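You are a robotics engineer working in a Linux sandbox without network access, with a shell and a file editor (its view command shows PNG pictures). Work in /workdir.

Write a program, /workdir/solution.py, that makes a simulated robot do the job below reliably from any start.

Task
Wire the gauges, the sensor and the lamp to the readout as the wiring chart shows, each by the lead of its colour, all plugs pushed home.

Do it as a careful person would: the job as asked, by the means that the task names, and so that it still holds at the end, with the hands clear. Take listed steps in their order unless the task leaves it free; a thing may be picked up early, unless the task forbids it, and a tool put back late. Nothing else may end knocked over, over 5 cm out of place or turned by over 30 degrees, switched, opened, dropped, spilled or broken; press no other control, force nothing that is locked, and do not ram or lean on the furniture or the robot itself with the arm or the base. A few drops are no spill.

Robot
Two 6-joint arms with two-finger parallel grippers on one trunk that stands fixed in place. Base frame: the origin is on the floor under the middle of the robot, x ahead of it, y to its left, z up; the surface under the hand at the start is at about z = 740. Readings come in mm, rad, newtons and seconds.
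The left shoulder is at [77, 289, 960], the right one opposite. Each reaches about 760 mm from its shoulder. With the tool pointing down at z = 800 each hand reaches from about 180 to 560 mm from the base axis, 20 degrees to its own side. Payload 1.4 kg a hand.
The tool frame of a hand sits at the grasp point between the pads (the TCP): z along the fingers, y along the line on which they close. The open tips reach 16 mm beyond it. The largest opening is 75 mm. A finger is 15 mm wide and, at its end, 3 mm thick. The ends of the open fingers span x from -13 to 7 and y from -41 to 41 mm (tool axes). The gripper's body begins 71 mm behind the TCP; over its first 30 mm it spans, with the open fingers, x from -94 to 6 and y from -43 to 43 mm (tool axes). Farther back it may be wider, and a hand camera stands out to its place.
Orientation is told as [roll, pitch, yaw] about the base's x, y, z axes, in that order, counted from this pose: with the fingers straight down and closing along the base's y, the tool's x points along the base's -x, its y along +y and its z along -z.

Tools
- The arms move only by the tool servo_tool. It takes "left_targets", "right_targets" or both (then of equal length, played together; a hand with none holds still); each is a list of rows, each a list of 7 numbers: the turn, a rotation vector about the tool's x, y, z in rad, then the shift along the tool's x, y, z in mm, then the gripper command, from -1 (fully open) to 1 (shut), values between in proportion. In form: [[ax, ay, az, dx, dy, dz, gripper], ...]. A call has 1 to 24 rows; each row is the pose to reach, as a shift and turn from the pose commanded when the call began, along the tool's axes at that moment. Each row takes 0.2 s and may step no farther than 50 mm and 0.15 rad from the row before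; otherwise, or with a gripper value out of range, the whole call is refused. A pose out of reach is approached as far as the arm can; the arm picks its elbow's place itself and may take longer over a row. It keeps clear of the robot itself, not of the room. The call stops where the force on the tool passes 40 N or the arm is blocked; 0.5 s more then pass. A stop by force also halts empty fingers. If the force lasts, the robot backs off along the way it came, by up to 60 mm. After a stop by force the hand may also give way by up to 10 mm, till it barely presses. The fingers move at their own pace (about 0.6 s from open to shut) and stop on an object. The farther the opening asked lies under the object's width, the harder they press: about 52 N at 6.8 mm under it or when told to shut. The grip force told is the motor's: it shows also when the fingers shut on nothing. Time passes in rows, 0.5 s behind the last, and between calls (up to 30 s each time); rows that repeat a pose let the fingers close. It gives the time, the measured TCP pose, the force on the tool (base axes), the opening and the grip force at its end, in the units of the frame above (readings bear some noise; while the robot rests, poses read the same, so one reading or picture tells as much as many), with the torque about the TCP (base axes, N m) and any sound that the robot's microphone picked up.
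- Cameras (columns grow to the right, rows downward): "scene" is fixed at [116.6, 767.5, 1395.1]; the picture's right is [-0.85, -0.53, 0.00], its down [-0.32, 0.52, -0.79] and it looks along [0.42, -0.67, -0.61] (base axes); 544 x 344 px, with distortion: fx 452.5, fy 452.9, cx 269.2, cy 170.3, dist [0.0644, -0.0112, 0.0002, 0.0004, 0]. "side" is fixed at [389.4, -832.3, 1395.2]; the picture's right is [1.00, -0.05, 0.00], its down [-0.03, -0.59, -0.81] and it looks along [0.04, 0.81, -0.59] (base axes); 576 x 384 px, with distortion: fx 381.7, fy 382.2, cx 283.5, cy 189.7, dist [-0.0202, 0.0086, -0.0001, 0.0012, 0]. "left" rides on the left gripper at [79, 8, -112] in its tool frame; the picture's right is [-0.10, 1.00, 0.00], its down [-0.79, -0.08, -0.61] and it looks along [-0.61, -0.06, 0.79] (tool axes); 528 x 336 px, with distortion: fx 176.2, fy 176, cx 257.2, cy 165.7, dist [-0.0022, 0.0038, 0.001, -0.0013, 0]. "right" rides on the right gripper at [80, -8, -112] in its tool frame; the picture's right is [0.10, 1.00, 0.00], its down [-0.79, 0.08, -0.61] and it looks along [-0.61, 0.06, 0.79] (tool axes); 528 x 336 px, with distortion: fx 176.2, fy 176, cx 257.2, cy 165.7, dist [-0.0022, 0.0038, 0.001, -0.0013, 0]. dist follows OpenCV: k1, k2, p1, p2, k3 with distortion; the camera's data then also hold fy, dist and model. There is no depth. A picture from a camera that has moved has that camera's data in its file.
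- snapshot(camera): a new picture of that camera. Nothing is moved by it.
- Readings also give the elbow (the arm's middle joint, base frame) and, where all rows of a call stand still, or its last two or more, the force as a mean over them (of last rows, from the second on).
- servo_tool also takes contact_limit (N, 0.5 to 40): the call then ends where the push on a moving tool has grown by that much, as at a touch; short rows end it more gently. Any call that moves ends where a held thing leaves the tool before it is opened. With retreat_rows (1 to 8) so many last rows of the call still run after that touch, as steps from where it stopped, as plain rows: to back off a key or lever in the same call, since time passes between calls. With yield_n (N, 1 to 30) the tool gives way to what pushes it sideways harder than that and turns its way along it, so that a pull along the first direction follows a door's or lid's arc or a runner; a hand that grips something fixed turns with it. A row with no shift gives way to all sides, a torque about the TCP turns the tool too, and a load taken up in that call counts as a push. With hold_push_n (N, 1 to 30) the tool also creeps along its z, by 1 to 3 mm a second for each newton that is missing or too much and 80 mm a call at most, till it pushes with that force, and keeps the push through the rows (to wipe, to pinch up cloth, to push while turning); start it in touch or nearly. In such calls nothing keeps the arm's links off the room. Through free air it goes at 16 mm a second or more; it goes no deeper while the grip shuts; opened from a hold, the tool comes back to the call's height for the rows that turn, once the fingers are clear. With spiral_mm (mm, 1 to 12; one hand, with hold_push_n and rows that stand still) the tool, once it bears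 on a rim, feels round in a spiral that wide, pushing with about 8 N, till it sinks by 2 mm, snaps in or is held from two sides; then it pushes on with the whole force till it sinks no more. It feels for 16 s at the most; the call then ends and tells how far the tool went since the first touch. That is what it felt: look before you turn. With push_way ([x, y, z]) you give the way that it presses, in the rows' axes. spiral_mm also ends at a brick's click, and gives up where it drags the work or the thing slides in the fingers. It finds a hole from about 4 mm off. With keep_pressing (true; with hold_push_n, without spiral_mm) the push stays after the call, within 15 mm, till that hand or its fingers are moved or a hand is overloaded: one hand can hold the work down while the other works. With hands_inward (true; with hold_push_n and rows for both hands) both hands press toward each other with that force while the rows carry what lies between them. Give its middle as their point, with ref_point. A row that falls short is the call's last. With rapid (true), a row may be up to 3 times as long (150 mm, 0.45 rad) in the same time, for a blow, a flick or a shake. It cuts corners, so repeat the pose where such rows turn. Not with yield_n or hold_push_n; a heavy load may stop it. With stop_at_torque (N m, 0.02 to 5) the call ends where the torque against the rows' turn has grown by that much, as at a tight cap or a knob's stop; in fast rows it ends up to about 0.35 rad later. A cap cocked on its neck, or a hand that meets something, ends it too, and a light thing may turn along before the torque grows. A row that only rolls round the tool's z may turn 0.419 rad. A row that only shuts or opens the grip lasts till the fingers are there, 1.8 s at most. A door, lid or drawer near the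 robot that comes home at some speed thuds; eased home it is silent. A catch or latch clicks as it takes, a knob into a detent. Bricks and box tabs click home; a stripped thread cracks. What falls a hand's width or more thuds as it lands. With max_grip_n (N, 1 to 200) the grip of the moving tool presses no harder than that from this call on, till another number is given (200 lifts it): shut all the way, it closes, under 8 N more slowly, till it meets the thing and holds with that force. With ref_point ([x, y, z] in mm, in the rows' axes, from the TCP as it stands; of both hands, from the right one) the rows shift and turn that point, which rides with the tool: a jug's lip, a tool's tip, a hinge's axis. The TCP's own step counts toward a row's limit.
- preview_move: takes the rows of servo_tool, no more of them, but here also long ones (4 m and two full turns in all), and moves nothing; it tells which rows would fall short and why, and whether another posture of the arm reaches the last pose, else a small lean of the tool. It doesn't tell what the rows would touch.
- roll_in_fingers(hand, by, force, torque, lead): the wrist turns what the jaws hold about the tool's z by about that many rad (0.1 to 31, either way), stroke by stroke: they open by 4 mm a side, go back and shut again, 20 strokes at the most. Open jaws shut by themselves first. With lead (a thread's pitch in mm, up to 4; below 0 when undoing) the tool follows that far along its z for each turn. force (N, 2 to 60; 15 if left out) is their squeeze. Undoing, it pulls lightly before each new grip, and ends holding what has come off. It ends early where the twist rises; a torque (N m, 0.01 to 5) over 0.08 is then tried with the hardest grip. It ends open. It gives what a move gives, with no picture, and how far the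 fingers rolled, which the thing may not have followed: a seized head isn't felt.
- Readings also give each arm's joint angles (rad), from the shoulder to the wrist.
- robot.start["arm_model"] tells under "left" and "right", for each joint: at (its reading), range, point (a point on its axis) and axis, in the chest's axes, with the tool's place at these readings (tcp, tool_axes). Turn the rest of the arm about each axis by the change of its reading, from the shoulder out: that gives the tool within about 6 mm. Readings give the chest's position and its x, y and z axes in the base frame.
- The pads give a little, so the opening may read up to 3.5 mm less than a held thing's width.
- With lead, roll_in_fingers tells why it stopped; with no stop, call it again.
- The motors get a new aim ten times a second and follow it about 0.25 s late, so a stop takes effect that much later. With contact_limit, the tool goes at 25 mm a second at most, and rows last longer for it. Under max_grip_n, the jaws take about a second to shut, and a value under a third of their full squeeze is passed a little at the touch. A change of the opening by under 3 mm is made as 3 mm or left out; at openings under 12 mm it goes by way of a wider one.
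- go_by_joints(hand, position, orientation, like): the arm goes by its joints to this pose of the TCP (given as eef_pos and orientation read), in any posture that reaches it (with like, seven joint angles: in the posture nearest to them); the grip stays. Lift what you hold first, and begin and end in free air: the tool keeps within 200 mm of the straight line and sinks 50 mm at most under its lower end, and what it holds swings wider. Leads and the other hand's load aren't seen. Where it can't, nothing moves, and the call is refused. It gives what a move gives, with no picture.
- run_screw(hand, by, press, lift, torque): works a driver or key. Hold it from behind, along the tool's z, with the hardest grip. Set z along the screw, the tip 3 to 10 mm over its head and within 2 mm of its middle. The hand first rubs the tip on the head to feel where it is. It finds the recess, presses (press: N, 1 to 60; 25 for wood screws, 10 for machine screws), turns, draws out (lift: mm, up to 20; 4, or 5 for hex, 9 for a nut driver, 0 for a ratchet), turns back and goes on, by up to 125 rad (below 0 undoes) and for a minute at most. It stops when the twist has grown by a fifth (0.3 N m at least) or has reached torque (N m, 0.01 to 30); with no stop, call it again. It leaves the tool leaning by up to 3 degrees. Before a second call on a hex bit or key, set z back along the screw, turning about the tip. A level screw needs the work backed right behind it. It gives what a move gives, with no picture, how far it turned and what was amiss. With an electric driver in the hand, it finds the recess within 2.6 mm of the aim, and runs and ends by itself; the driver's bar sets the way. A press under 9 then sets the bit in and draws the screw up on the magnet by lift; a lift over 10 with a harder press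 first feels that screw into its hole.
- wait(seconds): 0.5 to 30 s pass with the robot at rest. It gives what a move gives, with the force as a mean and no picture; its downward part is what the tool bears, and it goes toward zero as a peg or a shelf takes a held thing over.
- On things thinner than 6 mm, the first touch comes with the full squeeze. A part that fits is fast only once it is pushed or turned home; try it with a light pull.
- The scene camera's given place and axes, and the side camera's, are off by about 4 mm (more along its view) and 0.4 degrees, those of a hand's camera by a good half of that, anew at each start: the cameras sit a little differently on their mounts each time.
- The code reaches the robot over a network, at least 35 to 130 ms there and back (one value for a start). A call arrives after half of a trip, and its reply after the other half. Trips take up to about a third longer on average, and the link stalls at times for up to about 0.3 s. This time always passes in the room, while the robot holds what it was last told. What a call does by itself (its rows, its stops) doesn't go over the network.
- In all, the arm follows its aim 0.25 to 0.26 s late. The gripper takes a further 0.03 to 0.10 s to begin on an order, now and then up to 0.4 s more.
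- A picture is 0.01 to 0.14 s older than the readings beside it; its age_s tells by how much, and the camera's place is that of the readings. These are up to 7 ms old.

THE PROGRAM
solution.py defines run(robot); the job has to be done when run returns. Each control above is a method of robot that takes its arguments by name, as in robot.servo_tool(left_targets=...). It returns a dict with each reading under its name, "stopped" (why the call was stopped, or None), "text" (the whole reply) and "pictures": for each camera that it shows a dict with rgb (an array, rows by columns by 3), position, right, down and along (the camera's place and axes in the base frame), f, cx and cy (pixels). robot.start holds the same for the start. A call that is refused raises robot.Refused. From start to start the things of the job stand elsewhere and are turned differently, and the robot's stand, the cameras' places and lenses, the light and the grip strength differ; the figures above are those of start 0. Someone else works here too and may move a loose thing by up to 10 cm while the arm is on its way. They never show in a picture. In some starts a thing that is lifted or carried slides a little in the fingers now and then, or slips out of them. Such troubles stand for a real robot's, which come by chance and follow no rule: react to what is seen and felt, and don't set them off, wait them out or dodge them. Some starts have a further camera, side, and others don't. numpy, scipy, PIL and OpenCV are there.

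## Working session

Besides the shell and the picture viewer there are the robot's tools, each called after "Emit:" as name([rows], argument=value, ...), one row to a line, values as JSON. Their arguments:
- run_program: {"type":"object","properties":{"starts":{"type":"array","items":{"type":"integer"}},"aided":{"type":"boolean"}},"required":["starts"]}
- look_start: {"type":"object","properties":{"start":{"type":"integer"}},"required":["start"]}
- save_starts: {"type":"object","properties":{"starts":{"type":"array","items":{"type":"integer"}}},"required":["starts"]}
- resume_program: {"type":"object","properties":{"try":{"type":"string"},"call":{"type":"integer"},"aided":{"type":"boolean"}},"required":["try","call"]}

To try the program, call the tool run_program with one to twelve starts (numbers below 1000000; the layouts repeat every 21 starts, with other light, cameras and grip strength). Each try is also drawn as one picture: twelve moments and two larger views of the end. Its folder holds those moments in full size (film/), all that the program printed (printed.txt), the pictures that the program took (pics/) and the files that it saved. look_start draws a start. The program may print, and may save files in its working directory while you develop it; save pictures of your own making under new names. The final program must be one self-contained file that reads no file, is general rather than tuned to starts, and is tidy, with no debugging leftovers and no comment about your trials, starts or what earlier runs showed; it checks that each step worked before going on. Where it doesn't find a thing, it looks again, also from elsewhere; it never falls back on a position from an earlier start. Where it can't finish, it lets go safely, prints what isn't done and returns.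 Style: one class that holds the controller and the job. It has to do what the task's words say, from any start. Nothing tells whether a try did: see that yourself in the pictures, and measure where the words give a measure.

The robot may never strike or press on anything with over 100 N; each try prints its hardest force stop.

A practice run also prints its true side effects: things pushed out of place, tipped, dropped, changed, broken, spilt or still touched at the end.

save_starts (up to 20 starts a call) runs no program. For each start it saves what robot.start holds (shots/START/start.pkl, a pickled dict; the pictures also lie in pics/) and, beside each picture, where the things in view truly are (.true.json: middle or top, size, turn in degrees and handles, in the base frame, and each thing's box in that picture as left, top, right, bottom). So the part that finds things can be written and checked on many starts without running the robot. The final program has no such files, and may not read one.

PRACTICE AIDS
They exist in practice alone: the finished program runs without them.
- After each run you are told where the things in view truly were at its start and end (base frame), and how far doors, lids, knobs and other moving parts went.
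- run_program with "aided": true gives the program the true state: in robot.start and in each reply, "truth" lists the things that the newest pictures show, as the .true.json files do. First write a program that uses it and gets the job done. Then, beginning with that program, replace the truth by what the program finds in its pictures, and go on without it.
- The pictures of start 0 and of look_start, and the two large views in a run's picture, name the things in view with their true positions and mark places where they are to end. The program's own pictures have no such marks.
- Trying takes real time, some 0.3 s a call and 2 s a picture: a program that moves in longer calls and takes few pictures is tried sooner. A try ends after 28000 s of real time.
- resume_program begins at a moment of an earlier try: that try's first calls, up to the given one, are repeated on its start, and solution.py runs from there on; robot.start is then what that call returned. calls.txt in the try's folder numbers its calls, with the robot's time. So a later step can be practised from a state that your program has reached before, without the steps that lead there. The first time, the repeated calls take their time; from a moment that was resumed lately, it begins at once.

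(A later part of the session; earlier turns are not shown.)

Emit:
run_program(starts=[105,107,109,111,112,113,115,116,117,118,121,125])

```text
start 105: the program ran to its end; ended at 829 s after 615 calls; force stops 0; side effects: none; picture: runs/041_start105/film.png
truly, at the start (base frame, mm): yellow lead middle [444.0, 311.0, 743.0]; yellow plug middle [428.0, 198.0, 748.0], turned 58.0 degrees; yellow plug middle [358.0, 237.0, 748.0], turned 76.0 degrees; red lead middle [514.0, 450.0, 743.0]; red plug middle [587.0, 363.0, 748.0], turned 105.0 degrees; red plug middle [512.0, 336.0, 748.0], turned 125.0 degrees; blue lead middle [457.0, -418.0, 744.0]; blue plug middle [495.0, -312.0, 748.0], turned 138.0 degrees; blue plug middle [417.0, -312.0, 748.0], turned -90.0 degrees; black lead middle [597.0, -425.0, 743.0]; black plug middle [624.0, -317.0, 748.0], turned 95.0 degrees; black plug middle [545.0, -327.0, 748.0], turned 89.0 degrees; orange lead middle [420.0, -273.0, 743.0]; orange plug middle [489.0, -186.0, 748.0], turned 74.0 degrees; orange plug middle [413.0, -162.0, 748.0], turned 79.0 degrees
truly, at the end (base frame, mm): yellow lead middle [445.0, 139.0, 838.0]; yellow plug middle [382.0, 70.0, 795.0], turned 85.0 degrees; yellow plug middle [502.0, 235.0, 774.0], turned 90.0 degrees; red lead middle [424.0, 14.0, 782.0]; red plug middle [382.0, 30.0, 795.0], turned 60.0 degrees; red plug middle [502.0, 100.0, 774.0], turned -98.0 degrees; blue lead middle [397.0, 16.0, 842.0]; blue plug middle [382.0, 110.0, 795.0], turned -21.0 degrees; blue plug middle [502.0, -25.0, 774.0], turned -130.0 degrees; black lead middle [397.0, -26.0, 799.0]; black plug middle [382.0, -11.0, 797.0], turned 105.0 degrees; black plug middle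 [500.0, -120.0, 774.0], turned 105.0 degrees; orange lead middle [431.0, -90.0, 794.0]; orange plug middle [382.0, -50.0, 797.0], turned 100.0 degrees; orange plug middle [500.0, -205.0, 774.0], turned 149.0 degrees
Trying again: the yellow plug is not where it was.
All plugs are home.

start 107: the program ran to its end; ended at 765 s after 533 calls; force stops 0; side effects: none; picture: runs/041_start107/film.png
truly, at the start (base frame, mm): yellow lead middle [360.0, 190.0, 743.0]; yellow plug middle [402.0, 85.0, 748.0], turned 88.0 degrees; yellow plug middle [322.0, 83.0, 748.0], turned 106.0 degrees; red lead middle [561.0, 359.0, 743.0]; red plug middle [559.0, 246.0, 748.0], turned 64.0 degrees; red plug middle [485.0, 275.0, 748.0], turned 84.0 degrees; blue lead middle [417.0, -540.0, 743.0]; blue plug middle [437.0, -428.0, 748.0], turned 85.0 degrees; blue plug middle [358.0, -442.0, 748.0], turned 105.0 degrees; black lead middle [534.0, -554.0, 743.0]; black plug middle [618.0, -481.0, 748.0], turned 60.0 degrees; black plug middle [548.0, -444.0, 748.0], turned 54.0 degrees; orange lead middle [452.0, -364.0, 744.0]; orange plug middle [413.0, -268.0, 748.0], turned 175.0 degrees; orange plug middle [350.0, -317.0, 748.0], turned 125.0 degrees
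truly, at the end (base frame, mm): yellow lead middle [421.0, -31.0, 781.0]; yellow plug middle [382.0, -80.0, 795.0], turned 65.0 degrees; yellow plug middle [502.0, 85.0, 774.0], turned 57.0 degrees; red lead middle [425.0, -134.0, 782.0]; red plug middle [382.0, -120.0, 795.0], turned 65.0 degrees; red plug middle [502.0, -50.0, 774.0], turned -124.0 degrees; blue lead middle [394.0, -133.0, 840.0]; blue plug middle [382.0, -40.0, 795.0], turned -29.0 degrees; blue plug middle [502.0, -175.0, 774.0], turned -113.0 degrees; black lead middle [396.0, -175.0, 799.0]; black plug middle [382.0, -160.0, 797.0], turned 80.0 degrees; black plug middle [500.0, -270.0, 774.0], turned -178.0 degrees; orange lead middle [406.0, -240.0, 792.0]; orange plug middle [382.0, -200.0, 797.0], turned 80.0 degrees; orange plug middle [500.0, -355.0, 774.0], turned 176.0 degrees
All plugs are home.

start 109: the program ran to its end; ended at 1177 s after 830 calls; force stops 1, the hardest at 40 N; side effects: none; picture: runs/041_start109/film.png
truly, at the start (base frame, mm): yellow lead middle [326.0, 310.0, 743.0]; yellow plug middle [393.0, 218.0, 748.0], turned 102.0 degrees; yellow plug middle [316.0, 197.0, 748.0], turned 120.0 degrees; red lead middle [540.0, 377.0, 743.0]; red plug middle [616.0, 293.0, 748.0], turned 107.0 degrees; red plug middle [541.0, 264.0, 748.0], turned 126.0 degrees; blue lead middle [445.0, -472.0, 746.0]; blue plug middle [508.0, -379.0, 748.0], turned 88.0 degrees; blue plug middle [430.0, -360.0, 748.0], turned 40.0 degrees; black lead middle [510.0, -560.0, 743.0]; black plug middle [561.0, -461.0, 748.0], turned 84.0 degrees; black plug middle [482.0, -453.0, 748.0], turned 77.0 degrees; orange lead middle [418.0, -318.0, 743.0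]; orange plug middle [486.0, -221.0, 748.0], turned 48.0 degrees; orange plug middle [408.0, -240.0, 748.0], turned 180.0 degrees
truly, at the end (base frame, mm): yellow lead middle [421.0, 19.0, 781.0]; yellow plug middle [382.0, -30.0, 795.0], turned 70.0 degrees; yellow plug middle [502.0, 135.0, 774.0], turned -91.0 degrees; red lead middle [421.0, -85.0, 782.0]; red plug middle [382.0, -70.0, 795.0], turned 60.0 degrees; red plug middle [502.0, 0.0, 774.0], turned -120.0 degrees; blue lead middle [393.0, -75.0, 844.0]; blue plug middle [502.0, -125.0, 774.0], turned -90.0 degrees; blue plug middle [382.0, 9.0, 795.0], turned 136.0 degrees; black lead middle [414.0, -182.0, 831.0]; black plug middle [500.0, -220.0, 774.0], turned 144.0 degrees; black plug middle [381.0, -110.0, 798.0], turned 79.0 degrees; orange lead middle [448.0, -201.0, 782.0]; orange plug middle [382.0, -150.0, 797.0], turned 85.0 degrees; orange plug middle [500.0, -305.0, 774.0], turned 170.0 degrees
Trying again: the black plug has slipped out.
Trying again: there is no room round the blue plug.
Trying again: the fingers missed the blue plug.
Trying again: there is no room for the right hand at socket ring gauge.
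Trying again: there is no room for the right hand at socket ring gauge.
Trying again: the right hand cannot reach its goal.
All plugs are home.

start 111: the program ran to its end; ended at 875 s after 618 calls; force stops 0; side effects: none; picture: runs/041_start111/film.png
truly, at the start (base frame, mm): yellow lead middle [417.0, 258.0, 743.0]; yellow plug middle [501.0, 182.0, 748.0], turned 114.0 degrees; yellow plug middle [430.0, 145.0, 748.0], turned 132.0 degrees; red lead middle [669.0, 422.0, 743.0]; red plug middle [678.0, 308.0, 748.0], turned 69.0 degrees; red plug middle [601.0, 331.0, 748.0], turned 89.0 degrees; blue lead middle [436.0, -402.0, 745.0]; blue plug middle [488.0, -296.0, 748.0], turned -96.0 degrees; blue plug middle [400.0, -296.0, 748.0], turned -49.0 degrees; black lead middle [641.0, -517.0, 743.0]; black plug middle [655.0, -407.0, 748.0], turned 102.0 degrees; black plug middle [578.0, -426.0, 748.0], turned 96.0 degrees; orange lead middle [510.0, -349.0, 743.0]; orange plug middle [518.0, -233.0, 748.0], turned 86.0 degrees; orange plug middle [439.0, -267.0, 748.0], turned 112.0 degrees; rod blank carton middle [260.0, 810.0, 1122.0], turned -2.0 degrees
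truly, at the end (base frame, mm): yellow lead middle [471.0, 69.0, 781.0]; yellow plug middle [432.0, 20.0, 795.0], turned 80.0 degrees; yellow plug middle [552.0, 185.0, 774.0], turned -65.0 degrees; red lead middle [474.0, -30.0, 787.0]; red plug middle [432.0, -20.0, 795.0], turned 60.0 degrees; red plug middle [552.0, 50.0, 774.0], turned -110.0 degrees; blue lead middle [436.0, -38.0, 827.0]; blue plug middle [432.0, 60.0, 795.0], turned -26.0 degrees; blue plug middle [552.0, -75.0, 774.0], turned -119.0 degrees; black lead middle [446.0, -76.0, 794.0]; black plug middle [432.0, -60.0, 797.0], turned 95.0 degrees; black plug middle [550.0, -170.0, 774.0], turned 108.0 degrees; orange lead middle [481.0, -141.0, 794.0]; orange plug middle [432.0, -100.0, 797.0], turned 90.0 degrees; orange plug middle [550.0, -255.0, 774.0], turned 100.0 degrees
Trying again: there is no room round the red plug.
All plugs are home.

start 112: the program ran to its end; ended at 717 s after 509 calls; force stops 0; side effects: none; picture: runs/041_start112/film.png
truly, at the start (base frame, mm): yellow lead middle [359.0, 313.0, 744.0]; yellow plug middle [370.0, 198.0, 748.0], turned 62.0 degrees; yellow plug middle [295.0, 225.0, 748.0], turned 102.0 degrees; red lead middle [438.0, 428.0, 743.0]; red plug middle [497.0, 331.0, 748.0], turned 89.0 degrees; red plug middle [418.0, 316.0, 748.0], turned 120.0 degrees; blue lead middle [486.0, -487.0, 743.0]; blue plug middle [511.0, -377.0, 748.0], turned 105.0 degrees; blue plug middle [432.0, -387.0, 748.0], turned 103.0 degrees; black lead middle [587.0, -451.0, 743.0]; black plug middle [627.0, -347.0, 748.0], turned 86.0 degrees; black plug middle [547.0, -347.0, 748.0], turned 82.0 degrees; orange lead middle [353.0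, -345.0, 743.0]; orange plug middle [373.0, -236.0, 748.0], turned 103.0 degrees; orange plug middle [295.0, -251.0, 748.0], turned 103.0 degrees
truly, at the end (base frame, mm): yellow lead middle [429.0, 66.0, 794.0]; yellow plug middle [382.0, 20.0, 795.0], turned 80.0 degrees; yellow plug middle [502.0, 185.0, 774.0], turned 87.0 degrees; red lead middle [427.0, -32.0, 783.0]; red plug middle [382.0, -20.0, 795.0], turned 60.0 degrees; red plug middle [502.0, 50.0, 774.0], turned -168.0 degrees; blue lead middle [388.0, -39.0, 830.0]; blue plug middle [382.0, 60.0, 795.0], turned -25.0 degrees; blue plug middle [502.0, -75.0, 774.0], turned -101.0 degrees; black lead middle [396.0, -76.0, 795.0]; black plug middle [382.0, -60.0, 797.0], turned 94.0 degrees; black plug middle [500.0, -169.0, 774.0], turned -90.0 degrees; orange lead middle [430.0, -141.0, 793.0]; orange plug middle [382.0, -100.0, 797.0], turned 89.0 degrees; orange plug middle [500.0, -255.0, 774.0], turned -134.0 degrees
All plugs are home.

start 113: the program ran to its end; ended at 712 s after 508 calls; force stops 0; side effects: none; picture: runs/041_start113/film.png
truly, at the start (base frame, mm): yellow lead middle [386.0, 317.0, 743.0]; yellow plug middle [382.0, 204.0, 748.0], turned 64.0 degrees; yellow plug middle [308.0, 235.0, 748.0], turned 82.0 degrees; red lead middle [613.0, 402.0, 743.0]; red plug middle [652.0, 296.0, 748.0], turned 85.0 degrees; red plug middle [572.0, 297.0, 748.0], turned 104.0 degrees; blue lead middle [423.0, -477.0, 743.0]; blue plug middle [494.0, -388.0, 748.0], turned 80.0 degrees; blue plug middle [417.0, -363.0, 748.0], turned 77.0 degrees; black lead middle [598.0, -444.0, 743.0]; black plug middle [687.0, -377.0, 748.0], turned 57.0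 degrees; black plug middle [619.0, -335.0, 748.0], turned 51.0 degrees; orange lead middle [304.0, -315.0, 743.0]; orange plug middle [364.0, -221.0, 748.0], turned 81.0 degrees; orange plug middle [285.0, -206.0, 748.0], turned 82.0 degrees
truly, at the end (base frame, mm): yellow lead middle [422.0, 68.0, 781.0]; yellow plug middle [382.0, 20.0, 795.0], turned 75.0 degrees; yellow plug middle [502.0, 184.0, 774.0], turned -71.0 degrees; red lead middle [422.0, -34.0, 785.0]; red plug middle [382.0, -20.0, 795.0], turned 60.0 degrees; red plug middle [502.0, 50.0, 774.0], turned -100.0 degrees; blue lead middle [397.0, -36.0, 842.0]; blue plug middle [382.0, 60.0, 795.0], turned -20.0 degrees; blue plug middle [502.0, -75.0, 774.0], turned -124.0 degrees; black lead middle [396.0, -75.0, 799.0]; black plug middle [382.0, -60.0, 797.0], turned 95.0 degrees; black plug middle [500.0, -170.0, 774.0], turned 123.0 degrees; orange lead middle [432.0, -141.0, 794.0]; orange plug middle [382.0, -100.0, 797.0], turned 90.0 degrees; orange plug middle [500.0, -255.0, 774.0], turned 91.0 degrees
All plugs are home.

start 115: the program ran to its end; ended at 1080 s after 695 calls; force stops 0; side effects: none; picture: runs/041_start115/film.png
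truly, at the start (base frame, mm): yellow lead middle [295.0, 254.0, 743.0]; yellow plug middle [391.0, 193.0, 748.0], turned 124.0 degrees; yellow plug middle [327.0, 145.0, 748.0], turned 139.0 degrees; red lead middle [475.0, 346.0, 743.0]; red plug middle [562.0, 273.0, 748.0], turned 115.0 degrees; red plug middle [492.0, 234.0, 748.0], turned 135.0 degrees; blue lead middle [476.0, -522.0, 743.0]; blue plug middle [488.0, -409.0, 748.0], turned 112.0 degrees; blue plug middle [410.0, -429.0, 748.0], turned 128.0 degrees; black lead middle [678.0, -502.0, 743.0]; black plug middle [674.0, -391.0, 748.0], turned 111.0 degrees; black plug middle [601.0, -422.0, 748.0], turned 105.0 degrees; orange lead middle [363.0, -371.0, 743.0]; orange plug middle [395.0, -262.0, 748.0], turned 96.0 degrees; orange plug middle [315.0, -274.0, 748.0], turned 101.0 degrees
truly, at the end (base frame, mm): yellow lead middle [422.0, 19.0, 782.0]; yellow plug middle [382.0, -30.0, 795.0], turned 70.0 degrees; yellow plug middle [502.0, 135.0, 774.0], turned -63.0 degrees; red lead middle [417.0, -82.0, 787.0]; red plug middle [382.0, -70.0, 795.0], turned 61.0 degrees; red plug middle [502.0, 0.0, 774.0], turned -101.0 degrees; blue lead middle [389.0, -92.0, 824.0]; blue plug middle [382.0, 10.0, 795.0], turned -25.0 degrees; blue plug middle [502.0, -125.0, 774.0], turned -89.0 degrees; black lead middle [378.0, -161.0, 796.0]; black plug middle [381.0, -110.0, 798.0], turned 0.0 degrees; black plug middle [500.0, -220.0, 774.0], turned -73.0 degrees; orange lead middle [434.0, -190.0, 793.0]; orange plug middle [382.0, -150.0, 797.0], turned 85.0 degrees; orange plug middle [500.0, -304.0, 774.0], turned -48.0 degrees
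Trying again: the black plug sits badly in the fingers.
Trying again: the black plug sits badly in the fingers.
Trying again: there is no room round the blue plug.
Trying again: the blue plug is not where it was.
All plugs are home.

start 116: the program ran to its end; ended at 721 s after 521 calls; force stops 0; side effects: none; picture: runs/041_start116/film.png
truly, at the start (base frame, mm): yellow lead middle [395.0, 325.0, 743.0]; yellow plug middle [394.0, 211.0, 748.0], turned 66.0 degrees; yellow plug middle [319.0, 240.0, 748.0], turned 83.0 degrees; red lead middle [545.0, 430.0, 743.0]; red plug middle [587.0, 324.0, 748.0], turned 86.0 degrees; red plug middle [507.0, 323.0, 748.0], turned 106.0 degrees; blue lead middle [396.0, -424.0, 743.0]; blue plug middle [434.0, -316.0, 748.0], turned 99.0 degrees; blue plug middle [354.0, -318.0, 748.0], turned 103.0 degrees; black lead middle [543.0, -479.0, 743.0]; black plug middle [582.0, -374.0, 748.0], turned 89.0 degrees; black plug middle [502.0, -375.0, 748.0], turned 83.0 degrees; orange lead middle [299.0, -313.0, 743.0]; orange plug middle [371.0, -226.0, 748.0], turned 60.0 degrees; orange plug middle [294.0, -204.0, 748.0], turned 76.0 degrees
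truly, at the end (base frame, mm): yellow lead middle [372.0, 67.0, 781.0]; yellow plug middle [332.0, 20.0, 795.0], turned 71.0 degrees; yellow plug middle [452.0, 185.0, 774.0], turned -118.0 degrees; red lead middle [373.0, -35.0, 784.0]; red plug middle [332.0, -20.0, 795.0], turned 61.0 degrees; red plug middle [452.0, 50.0, 774.0], turned -144.0 degrees; blue lead middle [348.0, -35.0, 842.0]; blue plug middle [332.0, 60.0, 795.0], turned -25.0 degrees; blue plug middle [452.0, -75.0, 774.0], turned -114.0 degrees; black lead middle [346.0, -75.0, 799.0]; black plug middle [332.0, -60.0, 797.0], turned 99.0 degrees; black plug middle [450.0, -170.0, 774.0], turned 119.0 degrees; orange lead middle [382.0, -142.0, 793.0]; orange plug middle [332.0, -100.0, 797.0], turned 95.0 degrees; orange plug middle [450.0, -255.0, 774.0], turned -113.0 degrees
All plugs are home.

start 117: the program ran to its end; ended at 1128 s after 785 calls; force stops 0; side effects: none; picture: runs/041_start117/film.png
truly, at the start (base frame, mm): yellow lead middle [451.0, 396.0, 743.0]; yellow plug middle [434.0, 284.0, 748.0], turned 57.0 degrees; yellow plug middle [364.0, 323.0, 748.0], turned 75.0 degrees; red lead middle [580.0, 548.0, 743.0]; red plug middle [551.0, 438.0, 748.0], turned 50.0 degrees; red plug middle [485.0, 485.0, 748.0], turned 69.0 degrees; blue lead middle [462.0, -386.0, 743.0]; blue plug middle [501.0, -280.0, 748.0], turned 98.0 degrees; blue plug middle [421.0, -281.0, 748.0], turned 96.0 degrees; black lead middle [632.0, -384.0, 743.0]; black plug middle [641.0, -273.0, 748.0], turned 105.0 degrees; black plug middle [564.0, -296.0, 748.0], turned 99.0 degrees; orange lead middle [413.0, -259.0, 743.0]; orange plug middle [463.0, -160.0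, 748.0], turned 87.0 degrees; orange plug middle [384.0, -152.0, 748.0], turned 87.0 degrees; end mill pack middle [342.0, -830.0, 758.0], turned -86.0 degrees
truly, at the end (base frame, mm): yellow lead middle [434.0, 185.0, 794.0]; yellow plug middle [382.0, 120.0, 795.0], turned -90.0 degrees; yellow plug middle [502.0, 285.0, 774.0], turned 91.0 degrees; red lead middle [421.0, 65.0, 783.0]; red plug middle [382.0, 80.0, 795.0], turned 83.0 degrees; red plug middle [502.0, 150.0, 774.0], turned -100.0 degrees; blue lead middle [396.0, 63.0, 839.0]; blue plug middle [382.0, 160.0, 795.0], turned -10.0 degrees; blue plug middle [502.0, 25.0, 774.0], turned -109.0 degrees; black lead middle [381.0, 10.0, 803.0]; black plug middle [382.0, 41.0, 798.0], turned 110.0 degrees; black plug middle [499.0, -69.0, 774.0], turned -110.0 degrees; orange lead middle [432.0, -39.0, 794.0]; orange plug middle [383.0, 2.0, 799.0], turned 98.0 degrees; orange plug middle [499.0, -155.0, 775.0], turned -179.0 degrees
Trying again: the yellow plug is not where it was.
Trying again: the black plug did not go home.
All plugs are home.

start 118: the program ran to its end; ended at 970 s after 652 calls; force stops 0; side effects: none; picture: runs/041_start118/film.png
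truly, at the start (base frame, mm): yellow lead middle [393.0, 276.0, 744.0]; yellow plug middle [429.0, 165.0, 748.0], turned 86.0 degrees; yellow plug middle [350.0, 176.0, 748.0], turned 115.0 degrees; red lead middle [467.0, 376.0, 743.0]; red plug middle [528.0, 280.0, 748.0], turned 91.0 degrees; red plug middle [450.0, 264.0, 748.0], turned 119.0 degrees; blue lead middle [454.0, -475.0, 743.0]; blue plug middle [482.0, -365.0, 748.0], turned 104.0 degrees; blue plug middle [402.0, -374.0, 748.0], turned 102.0 degrees; black lead middle [550.0, -526.0, 743.0]; black plug middle [609.0, -432.0, 748.0], turned 77.0 degrees; black plug middle [531.0, -417.0, 748.0], turned 71.0 degrees; orange lead middle [469.0, -332.0, 743.0]; orange plug middle [470.0, -221.0, 748.0], turned 113.0 degrees; orange plug middle [395.0, -249.0, 748.0], turned 113.0 degrees
truly, at the end (base frame, mm): yellow lead middle [423.0, 59.0, 803.0]; yellow plug middle [432.0, -30.0, 795.0], turned -106.0 degrees; yellow plug middle [551.0, 135.0, 774.0], turned 85.0 degrees; red lead middle [486.0, -77.0, 786.0]; red plug middle [432.0, -70.0, 795.0], turned 64.0 degrees; red plug middle [552.0, 0.0, 774.0], turned -94.0 degrees; blue lead middle [433.0, -85.0, 824.0]; blue plug middle [432.0, 10.0, 797.0], turned -28.0 degrees; blue plug middle [552.0, -125.0, 774.0], turned -180.0 degrees; black lead middle [452.0, -125.0, 798.0]; black plug middle [432.0, -111.0, 797.0], turned 90.0 degrees; black plug middle [550.0, -220.0, 774.0], turned 112.0 degrees; orange lead middle [480.0, -191.0, 793.0]; orange plug middle [432.0, -150.0, 797.0], turned 84.0 degrees; orange plug middle [550.0, -305.0, 774.0], turned -158.0 degrees
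Trying again: the red plug sits badly in the fingers.
Trying again: there is no room round the orange plug.
All plugs are home.

start 121: the program ran to its end; ended at 1097 s after 791 calls; force stops 0; side effects: none; picture: runs/041_start121/film.png
truly, at the start (base frame, mm): yellow lead middle [466.0, 271.0, 743.0]; yellow plug middle [474.0, 157.0, 748.0], turned 70.0 degrees; yellow plug middle [398.0, 180.0, 748.0], turned 88.0 degrees; red lead middle [611.0, 462.0, 743.0]; red plug middle [608.0, 348.0, 748.0], turned 63.0 degrees; red plug middle [534.0, 378.0, 748.0], turned 83.0 degrees; blue lead middle [505.0, -447.0, 743.0]; blue plug middle [560.0, -347.0, 748.0], turned -91.0 degrees; blue plug middle [480.0, -336.0, 748.0], turned 70.0 degrees; black lead middle [559.0, -545.0, 744.0]; black plug middle [609.0, -439.0, 748.0], turned -76.0 degrees; black plug middle [514.0, -444.0, 749.0], turned -90.0 degrees; orange lead middle [475.0, -279.0, 743.0]; orange plug middle [512.0, -168.0, 748.0], turned 63.0 degrees; orange plug middle [443.0, -209.0, 748.0], turned -152.0 degrees
truly, at the end (base frame, mm): yellow lead middle [461.0, 73.0, 793.0]; yellow plug middle [432.0, 20.0, 795.0], turned 80.0 degrees; yellow plug middle [552.0, 185.0, 774.0], turned -87.0 degrees; red lead middle [430.0, 27.0, 809.0]; red plug middle [432.0, -20.0, 795.0], turned -120.0 degrees; red plug middle [552.0, 50.0, 774.0], turned 90.0 degrees; blue lead middle [433.0, -35.0, 824.0]; blue plug middle [432.0, 60.0, 795.0], turned -25.0 degrees; blue plug middle [552.0, -75.0, 774.0], turned -102.0 degrees; black lead middle [477.0, -69.0, 788.0]; black plug middle [432.0, -61.0, 797.0], turned 95.0 degrees; black plug middle [550.0, -170.0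, 774.0], turned -35.0 degrees; orange lead middle [498.0, -143.0, 800.0]; orange plug middle [432.0, -100.0, 797.0], turned 90.0 degrees; orange plug middle [550.0, -255.0, 774.0], turned 1.0 degrees
Trying again: there is no room round the red plug.
Trying again: there is no room round the orange plug.
All plugs are home.

start 125: the program ran to its end; ended at 1097 s after 786 calls; force stops 0; side effects: none; picture: runs/041_start125/film.png
truly, at the start (base frame, mm): yellow lead middle [297.0, 331.0, 743.0]; yellow plug middle [379.0, 253.0, 748.0], turned 113.0 degrees; yellow plug middle [307.0, 218.0, 748.0], turned 131.0 degrees; red lead middle [631.0, 457.0, 743.0]; red plug middle [634.0, 344.0, 748.0], turned 66.0 degrees; red plug middle [559.0, 370.0, 748.0], turned 86.0 degrees; blue lead middle [362.0, -295.0, 745.0]; blue plug middle [428.0, -210.0, 748.0], turned 171.0 degrees; blue plug middle [359.0, -177.0, 748.0], turned 149.0 degrees; black lead middle [717.0, -359.0, 743.0]; black plug middle [726.0, -248.0, 748.0], turned 104.0 degrees; black plug middle [649.0, -271.0, 748.0], turned 99.0 degrees; orange lead middle [347.0, -281.0, 743.0]; orange plug middle [387.0, -177.0, 748.0], turned 92.0 degrees; orange plug middle [307.0, -177.0, 748.0], turned 90.0 degrees
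truly, at the end (base frame, mm): yellow lead middle [421.0, 119.0, 780.0]; yellow plug middle [382.0, 70.0, 795.0], turned 85.0 degrees; yellow plug middle [502.0, 235.0, 774.0], turned -94.0 degrees; red lead middle [427.0, 18.0, 782.0]; red plug middle [502.0, 100.0, 774.0], turned 75.0 degrees; red plug middle [382.0, 30.0, 795.0], turned -121.0 degrees; blue lead middle [391.0, 17.0, 837.0]; blue plug middle [382.0, 110.0, 795.0], turned -16.0 degrees; blue plug middle [502.0, -25.0, 774.0], turned -97.0 degrees; black lead middle [394.0, -26.0, 798.0]; black plug middle [382.0, -10.0, 797.0], turned 105.0 degrees; black plug middle [500.0, -120.0, 774.0], turned -92.0 degrees; orange lead middle [425.0, -92.0, 791.0]; orange plug middle [382.0, -50.0, 797.0], turned 100.0 degrees; orange plug middle [500.0, -204.0, 774.0], turned -43.0 degrees
Trying again: the red plug is not where it was.
Trying again: there is no room round the red plug.
Trying again: there is no room for the left hand at socket 3.
Trying again: the blue plug did not go home.
All plugs are home.
```

```bash
cd /workdir; ls; ls runs | tail -30; ls runs/041_start118 runs/041_start118/pics | head -80; cat runs/041_start118/printed.txt
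```

```text
Cs.pkl
O.pkl
__pycache__
ba.py
build.sh
cam.py
dev.py
e.py
e36.py
e37.py
e38.py
e39.py
e40.py
ed1.py
fitrig.py
handfit.py
harness.py
heldset.pkl
kin.py
lay.py
lg.py
lg.sh
lg2.py
lg3.py
m0.txt
m1.txt
maps.py
mock.py
o1.txt
o2.txt
pics
replay.py
rig.pkl
runs
sheet.py
shots
show.py
solution.py
src
src_025
src_027
src_029
src_030
src_031
src_033
src_035
src_036
src_037
src_038
src_039
start0
stub.py
t1.py
t10.py
t11.py
t12.py
t13.py
t14.py
t15.py
t16.py
t17.py
t18.py
t19.py
t2.py
t20.py
t21.py
t22.py
t23.py
t24.py
t3.py
t30.py
t31.py
t32.py
t33.py
t34.py
t35.py
t36.py
t37.py
t38.py
t39.py
t4.py
t40.py
t41.py
t42.py
t43.py
t44.py
t45.py
t46.py
t47.py
t48.py
t49.py
t5.py
t50.py
t51.py
t52.py
t53.py
t54.py
t55.py
t56.py
t57.py
t58.py
t59.py
t6.py
t60.py
t61.py
t62.py
t63.py
t64.py
t65.py
t66.py
t67.py
t68.py
t69.py
t7.out
t7.py
t70.py
t71.py
t72.py
t73.py
t74.py
t75.py
t76.py
t77.py
t78.py
t79.py
t8.py
t80.py
t81.py
t82.py
t83.py
t84.py
t9.py
util.py
v
vps.pkl
wiring.py
038_start49
038_start50
038_start52
038_start53
038_start54
038_start55
039_start64
039_start66
039_start68
039_start69
039_start72
039_start77
039_start78
039_start79
039_start80
039_start81
039_start82
039_start83
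041_start105
041_start107
041_start109
041_start111
041_start112
041_start113
041_start115
041_start116
041_start117
041_start118
041_start121
041_start125
runs/041_start118:
calls.txt
film
film.png
pics
printed.txt
solution.py

runs/041_start118/pics:
000_left.json
000_left.png
000_right.json
000_right.png
000_scene.json
000_scene.png
000_side.json
000_side.png
002_left.json
002_left.png
004_right.json
004_right.png
011_left.json
011_left.png
015_left.json
015_left.png
018_left.json
018_left.png
022_left.json
022_left.png
025_left.json
025_left.png
037_left.json
037_left.png
040_left.json
040_left.png
059_left.json
059_left.png
066_left.json
066_left.png
070_left.json
070_left.png
073_left.json
073_left.png
077_left.json
077_left.png
088_left.json
088_left.png
091_left.json
091_left.png
120_left.json
120_left.png
123_left.json
123_left.png
127_left.json
127_left.png
130_left.json
130_left.png
133_left.json
133_left.png
139_left.json
139_left.png
143_left.json
143_left.png
146_left.json
146_left.png
175_left.json
175_left.png
179_left.json
179_left.png
182_left.json
182_left.png
185_left.json
185_left.png
188_left.json
188_left.png
198_left.json
198_left.png
201_left.json
201_left.png
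228_left.json
Trying again: the red plug sits badly in the fingers.
Trying again: there is no room round the orange plug.
All plugs are home.
```

```bash
cd /workdir; wc -l src/*; cat src/00_head.py
```

```text
  375 src/00_head.py
  285 src/10_vision.py
  300 src/20_plugs.py
  899 src/30_job.py
    4 src/40_run.py
 1863 total
"""Wire the gauges, the sensor and the lamp to the readout.

Each lead is found with a hand's camera, plugged in at its instrument and then at the readout.
A plug counts as home once it is heard to snap in and is felt to stay in.

All planning is done in the bench frame: its origin is on the table under the middle of the
readout, x points at the instruments and z up.  Lengths are in mm, poses are 4 x 4 matrices.
A plug's frame sits in the middle of its body, with z along the pin and y across the fingers.
"""
from contextlib import suppress
from dataclasses import dataclass, replace
from itertools import islice, product

import cv2
import numpy as np
from scipy.spatial.transform import Rotation

# The wiring chart, in an order that leaves each hand room beside the plugs that are already in.
WIRING = {"left": (("red", "micrometer", "3"), ("yellow", "height gauge", "2")),
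          "right": (("black", "sensor", "TRIG"), ("blue", "ring gauge", "1"), ("orange", "lamp", "OUT"))}

# ---------------------------------------------------------------- the robot

HANDS = ("left", "right")
SIDE = {"left": 1, "right": -1}
JOINTS = [0, 1, 3, 4, 5, 6]                     # the readings carry one dummy joint
STIFFNESS = np.array([330e3, 400e3, 300e3, 16e3, 15e3, 15e3])      # N mm / rad
FLEX = 0.11                                     # the links bend by this share of what the joints give
FULL_OPENING = 75.0
GRIP_POINT = np.array([-3.0, 0.0, 9.0])         # the middle of the pads' hold on a plug
FINGERTIPS = np.array([(5.5, 0, 16), (-6, 0, 16)])                 # the corners of the fingers' ends
# Stretches of an open finger's outline as its camera sees it.
FINGER_EDGES = np.array([[(-21.2, 37.5, -3.7), (-7.5, 37.5, 12.9)],
                         [(-5, 37.5, 15.3), (3, 37.5, 16)], [(5, 41.2, 14), (5, 44.9, -6)]])
SHELF = (-200, 162, -440, 440, 800, 875)        # x0, x1, y0, y1, z0, z1 in the base frame

# ---------------------------------------------------------------- the bench and the leads

TABLE_HEIGHT = 740.0
TABLE = (-105, 595, -600, 600)                  # boxes are x0, x1, y0, y1 and, if given, the height
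HOUSINGS = {
    "readout": (-52, 52, -110, 110, 41),
    "height gauge": (165, 275, 155, 255, 64),
    "micrometer": (165, 255, 15, 125, 64),
    "ring gauge": (165, 255, -95, -15, 64),
    "sensor": (165, 235, -180, -120, 64),
    "lamp": (165, 235, -265, -205, 64),
}
HOUSING_ROUNDING = 3.0
DISPLAY = (-42, -14, -22, 98)
# What stands on the housings, and the room that the chart may take.
FITTINGS = ((205, 268, 175, 235, 200), (205, 245, -15, 118, 112), (200, 252, -82, -28, 86),
            (202, 226, -176, -124, 110), (190, 236, -258, -212, 184))
CHART_ROOM = (310, 600, -215, 345, 330)

DEVICE_SOCKETS = {name: (165, (box[2] + box[3]) / 2, 34)
                  for name, box in HOUSINGS.items() if name != "readout"}
READOUT_SOCKETS = {name: (30, y, 41)
                   for name, y in zip(("1", "2", "3", "TRIG", "OUT"), (80, 40, 0, -40, -80))}
SOCKETS = {**DEVICE_SOCKETS, **READOUT_SOCKETS}
WIDE_SOCKETS = ("sensor", "lamp", "TRIG", "OUT")

HUES = {"red": 2, "orange": 24.5, "yellow": 48, "blue": 221, "green": 135}
PIN_LENGTH = {"yellow": 14, "red": 14, "blue": 14, "black": 10, "orange": 10}
PLUG_HALF = np.array([8.0, 8.0, 16.0])
PLUG_ROUNDING = 3.0
SLEEVE_RADIUS = 5.0
LEAD_RADIUS = 2.5
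LEAD_SPAN = 280                                 # of the cable between the sleeves, not quite taut
ARCHES = (80, 170)                              # how far aside and how high a wired lead may stand

# ---------------------------------------------------------------- how the job is done

# Where the left hand looks over the table from (the right one is its mirror): x, y, z, heading, tilt.
VIEWPOINTS = ((50, 290, 160, 0, 0), (90, 290, 160, -50, 5), (-30, 370, 110, 0, 5), (200, 370, 150, -10, 10),
              (30, 130, 170, 50, 0), (90, 450, 110, -50, 5))
CHECKPOINTS = ((30, 110, 210, 0, 15), VIEWPOINTS[0])
REGISTER_TRIES = 5
LEAST_BACKING = 15                              # for a view of the bench to count as a fix
MAP_STEP = 2.5
MAP_SHAPE = (481, 281)

# Ways to take a lying plug or cable, as the tool's tilt and its turn from the pin's heading.
FOR_DEVICE = [(40, 0), (35, 0), (40, 15), (40, -15), (40, 30), (40, -30)]
FOR_READOUT = [(47, 0), (44, 0), (46, 15), (46, -15), (46, 30), (46, -30)]
FROM_BEHIND = [(tilt, 0) for tilt in (25, 15, 5)]
FROM_AHEAD = [(tilt, 180) for tilt in (15, 30, 0, 40, -15)]
ASKEW = [(tilt, yaw) for yaw in (25, -25, 45, -45) for tilt in (20, 35, 45)]
CABLE_WAYS = [(tilt, side * yaw) for yaws, tilts in (((0, 180), (20, 30, 8)), ((25, 155), (20, 30)),
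                                                     ((0, 180, 25, 155, 45, 135, 62, 118), (44,)))
              for yaw in yaws for side in (1, -1)[:1 + bool(yaw % 180)] for tilt in tilts]
HOVER = 65
GRASP_OPENING = 30
RELEASE_OPENING = 25
PLUG_WIDTHS = (12.5, 22)                        # between the fingers, flat or on edge
FLAT_WIDTH = 16.8
THINNEST = 0.6                                  # fingers closer than this hold nothing
REGRIP_ROLL = np.radians(22)
CRANE_HEIGHT = 400                              # from here a lead hangs free of the table,
OVERHANG = 80                                   # with its far end this much behind the held plug

ROOM_TO_PLUG = 2
BESIDE = (0, 9)                                 # where the pin feels for the face round a socket
SEARCH = ((0, 0), (3, 0), (-3, 0), (1.5, 2.6), (-1.5, -2.6), (-1.5, 2.6), (1.5, -2.6), (6, 0), (-6, 0))
ROCKING = np.radians(3)
PUSHES = (10, 14, 18, 22, 26, 30)               # N
USUAL_PUSH = 22                                 # at the readout, a plug that needs more stands on a cable,
SPRING_BACK = 1.9                               # and so does one that stays this far out
# Strokes that wipe cables from round a socket of the readout: forward, outward.
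SWEEPS = ((0, 50), (36, 6), (-30, 10), (25, 40))
ATTEMPTS = 24                                   # for one lead


class Trouble(Exception):
    """A step did not work out; the job may try it again, knowing of these plugs on the table."""

    def __init__(self, message, plugs=()):
        super().__init__(message)
        self.plugs = list(plugs)


# ---------------------------------------------------------------- geometry

def pose(rotation=np.eye(3), position=(0, 0, 0)):
    result = np.eye(4)
    result[:3, :3], result[:3, 3] = rotation, position
    return result


def shift(x, y=None, z=None):
    return pose(position=x if y is None else (x, y, z))


def turn(vector):
    return pose(cv2.Rodrigues(np.asarray(vector, float))[0])


def screw(twist):
    """The pose for a shift (mm) and a rotation vector (rad), given as six numbers."""
    return shift(twist[:3]) @ turn(twist[3:])


def twist_of(frame):
    return np.r_[frame[:3, 3], cv2.Rodrigues(frame[:3, :3])[0].ravel()]


def inverse(frame):
    return pose(frame[:3, :3].T, -frame[:3, :3].T @ frame[:3, 3])


def carry(frame, points):
    return np.asarray(points, float) @ frame[:3, :3].T + frame[:3, 3]


def unit(vectors):
    return vectors / (np.linalg.norm(vectors, axis=-1, keepdims=True) + 1e-12)


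def nearest_rotation(matrix):
    u, _, vt = np.linalg.svd(np.asarray(matrix, float))
    return u @ vt


def tool_pose(position, heading=0.0, tilt=0.0):
    """Fingers down, then leaning forward by tilt, the whole turned to heading (degrees)."""
    return (shift(position) @ turn([0, 0, np.radians(heading)])
            @ turn([0, np.radians(180 - tilt), 0]))


def lying_plug(x, y, heading):
    return tool_pose((x, y, PLUG_HALF[0]), heading, 90)


def heading_of(frame):
    return np.degrees(np.arctan2(-frame[0, 1], frame[1, 1]))


def unrolled(plug):
    """The plug turned about its pin till its sides are upright."""
    return tool_pose(plug[:3, 3], bearing(plug[:2, 2]), np.degrees(np.arccos(-plug[2, 2])))


def roll_of(plug):
    """How far (degrees, 45 at the most) a plug is turned about its pin from lying flat."""
    return (bearing((inverse(unrolled(plug)) @ plug)[:2, 0]) + 45) % 90 - 45


def bearing(way):
    return np.degrees(np.arctan2(way[1], way[0]))


def wrap(degrees):
    return (degrees + 180) % 360 - 180


def sizes(millimetres, degrees):
    """Six numbers to scale a twist by, from one or three lengths and one or three angles."""
    return np.r_[np.ones(3) * millimetres, np.radians(np.ones(3) * degrees)]


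def nudge(frame, twist):
    """The frame shifted, and turned about its own origin, in the outer axes."""
    return pose(turn(twist[3:])[:3, :3] @ frame[:3, :3], frame[:3, 3] + twist[:3])


def difference(frame, other):
    """The nudge that takes `other` to `frame`."""
    return np.r_[frame[:3, 3] - other[:3, 3], twist_of(frame @ inverse(other))[3:]]


def between(start, end, millimetres, radians):
    """Poses on the straight way to `end`, no farther apart than this."""
    way = difference(end, start)
    count = int(max(np.linalg.norm(way[:3]) / millimetres, np.linalg.norm(way[3:]) / radians)) + 1
    return [nudge(start, way * k / count) for k in range(1, count + 1)]


def apart(frame, other):
    return np.linalg.norm(frame[:2, 3] - other[:2, 3])


def pin_angle(held):
    """How far (degrees) a held plug's pin is turned from the fingers toward the camera."""
    return np.degrees(np.arctan2(held[0, 2], held[2, 2]))


def opening_for(way):
    """The fingers need more room round what lies askew between them."""
    return min(GRASP_OPENING + 0.35 * abs(wrap(2 * way[1])), FULL_OPENING)


def pin_tip(colour):
    return shift(0, 0, PLUG_HALF[2] + PIN_LENGTH[colour])


def squared(held):
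    """A plug's pose in the tool frame once the fingers have centred and aligned it."""
    return shift(held[0, 3], 0, held[2, 3]) @ turn([0, np.radians(pin_angle(held)), 0])


def box_limits(boxes, floor=0):
    """Lower and upper corners of boxes that stand on the table, or at this height."""
    boxes = np.array(list(boxes), float)
    return np.c_[boxes[:, [0, 2]], np.full(len(boxes), floor)], boxes[:, [1, 3, 4]]


def box_distance(points, low, high):
    """From each point to the nearest box; below zero inside one."""
    gap = np.maximum(low - points[..., None, :], points[..., None, :] - high)
    return (np.linalg.norm(np.maximum(gap, 0), axis=-1) + np.minimum(gap.max(-1), 0)).min(-1)


def hidden(points, eye, low, high):
    """Which points lie behind or inside one of the boxes, seen from the eye."""
    way = (eye - points)[..., None, :] + 1e-9
    a, b = (low - points[..., None, :]) / way, (high - points[..., None, :]) / way
    enter, leave = np.minimum(a, b).max(-1), np.maximum(a, b).min(-1)
    return ((leave > np.maximum(enter, 0)) & (enter < 1)).any(-1)


def box_outline(centre, half, rounding, eye, spacing):
    """Points and directions on the edges that the eye sees of a rounded box.

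    The third result tells which of them are on its silhouette.
    """
    points, ways, outer = [], [], []
    for axis in range(3):
        a, b = (axis + 1) % 3, (axis + 2) % 3
        reach = half[axis] - rounding - 0.5
        steps = np.linspace(-reach, reach, max(3, int(2 * reach / spacing)))
        for sign_a, sign_b in ((1, 1), (1, -1), (-1, 1), (-1, -1)):
            out = np.zeros(3)
            out[a], out[b] = sign_a, sign_b
            core = centre + out * (half - rounding)
            facing = (eye - core) * out
            seen = int(facing[a] > rounding) + int(facing[b] > rounding)
            if not seen:
                continue
            way = np.eye(3)[axis]
            normal = unit(out if seen == 2 else np.cross(way, eye - core))
            normal = normal * np.sign(normal @ out)
            points += [core + rounding * normal + s * way for s in steps]
            ways += [way] * len(steps)
            outer += [seen == 1] * len(steps)
    return np.array(points), np.array(ways), np.array(outer)


def hand_spheres(opening):
    """Spheres (x, y, z, radius) that wrap the gripper and its camera, in the tool frame."""
    gap = opening / 2
    finger = [(2, 1.5, 13, 3.5), (-4, 1.5, 13, 3.5), (1, 3, 2, 6), (-12, 3, 1, 6), (-3, 6, -16, 10),
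              (-23, 5, -16, 9), (-8, 10, -42, 15), (-42, 9, -38, 13), (-66, 8, -50, 10),
              (-87, 6, -58, 8)]
    fingers = [(x, side * (gap + y), z, r) for x, y, z, r in finger for side in (1, -1)]
    body = [(x, y, -76, 16) for x in (-10, -44, -78) for y in (-30, 0, 30)]
    body += [(-44, 0, z, 33) for z in (-105, -140, -175)]
    camera = [(x, 0, -120, 8) for x in (5, 25, 45, 62)] + [(86, 0, -120, 21)]
    return np.array(fingers + body + camera, float)


def hand_hulls(opening):
    """The corners of the two fingers and of their rail, in the tool frame."""
    finger = np.array([(7, 0, 16), (7, 4, 16), (-7, 0, 16), (-7, 4, 16), (6, 0, -62), (6, 28, -55),
                       (6, 28, -86), (-90, 0, -58), (-90, 22, -58)]) + (0, opening / 2, 0)
    return finger, finger * (1, -1, 1), np.array(list(product((6, -90), (46, -46), (-57, -100))))


@dataclass
class Chain:
    """An arm's joints, as axes in space at the angles `rest`."""

    rest: np.ndarray
    limits: np.ndarray
    points: np.ndarray
    axes: np.ndarray
    tool: np.ndarray

    @classmethod
    def of(cls, model, chest):
        rest, limits, points, axes = (np.array(model[key], float)[JOINTS]
                                      for key in ("at", "range", "point", "axis"))
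        tool = pose(nearest_rotation(np.transpose(model["tool_axes"])), model["tcp"])
        return cls(rest, limits, carry(chest, points), unit(axes) @ chest[:3, :3].T, chest @ tool)

    def links(self, angles):
        """The tool's pose, and each joint's point and axis."""
        frame, points, axes = np.eye(4), [], []
        for point, axis, angle in zip(self.points, self.axes, angles - self.rest):
            points.append(frame[:3, :3] @ point + frame[:3, 3])
            axes.append(frame[:3, :3] @ axis)
            rotation = cv2.Rodrigues(axis * angle)[0]
            frame = frame @ pose(rotation, point - rotation @ point)
        return frame @ self.tool, np.array(points), np.array(axes)

    def jacobian(self, angles):
        tool, points, axes = self.links(angles)
        return tool, np.vstack([np.cross(axes, tool[:3, 3] - points).T, axes.T])

    def solve(self, goal, seed=None):
        """Joint angles for a tool pose, or None if the arm cannot take it."""
        if seed is None:
            offset = goal[:3, 3] - self.points[0]
            azimuth = np.arctan2(offset[1], offset[0])
            roll = (np.radians(heading_of(goal)) - azimuth + np.pi) % (2 * np.pi) - np.pi
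            seed = np.array([azimuth * self.axes[0, 2], 0.7, 1.5, 0.5, np.pi / 2,
                             -np.clip(roll, -1.6, 1.6) * self.axes[0, 2]])
        weights = np.array([1, 1, 1, 200, 200, 200.0])
        angles = seed
        for _ in range(25):
            tool, jacobian = self.jacobian(angles)
            error = weights * difference(goal, tool)
            if np.abs(error).max() < 0.05:
                return angles
            jacobian = jacobian * weights[:, None]
            step = np.linalg.solve(jacobian.T @ jacobian + 25 * np.eye(6), jacobian.T @ error)
            angles = np.clip(angles + step * min(1, 0.5 / np.abs(step).max()), *self.limits.T)
        return None

    def slack(self, angles):
        """How far (degrees) the nearest joint is from its stop."""
        return np.degrees(np.minimum(angles - self.limits[:, 0], self.limits[:, 1] - angles).min())

    def spheres(self, angles, opening):
        """Spheres round the hand, the wrist's motor and the forearm."""
        tool, points, axes = self.links(angles)
        hand = hand_spheres(opening)
        hand[:, :3] = carry(tool, hand[:, :3])
        out = axes[4] * np.sign(axes[4] @ (points[4] - points[5]))
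        rim = [np.cos(a) * axes[3] + np.sin(a) * np.cross(out, axes[3]) for a in np.arange(8) * np.pi / 4]
        motor = [(*(points[4] + 20 * out), 32)] + [(*(points[4] + 42 * out + 21 * way), 11) for way in rim]
        arm = [(*(points[3] + points[4]) / 2, 38)]
        arm += [(*(points[3] + s * (points[2] - points[3])), 42) for s in np.linspace(0, 1, 6)]
        return np.vstack([hand, motor, arm])
```

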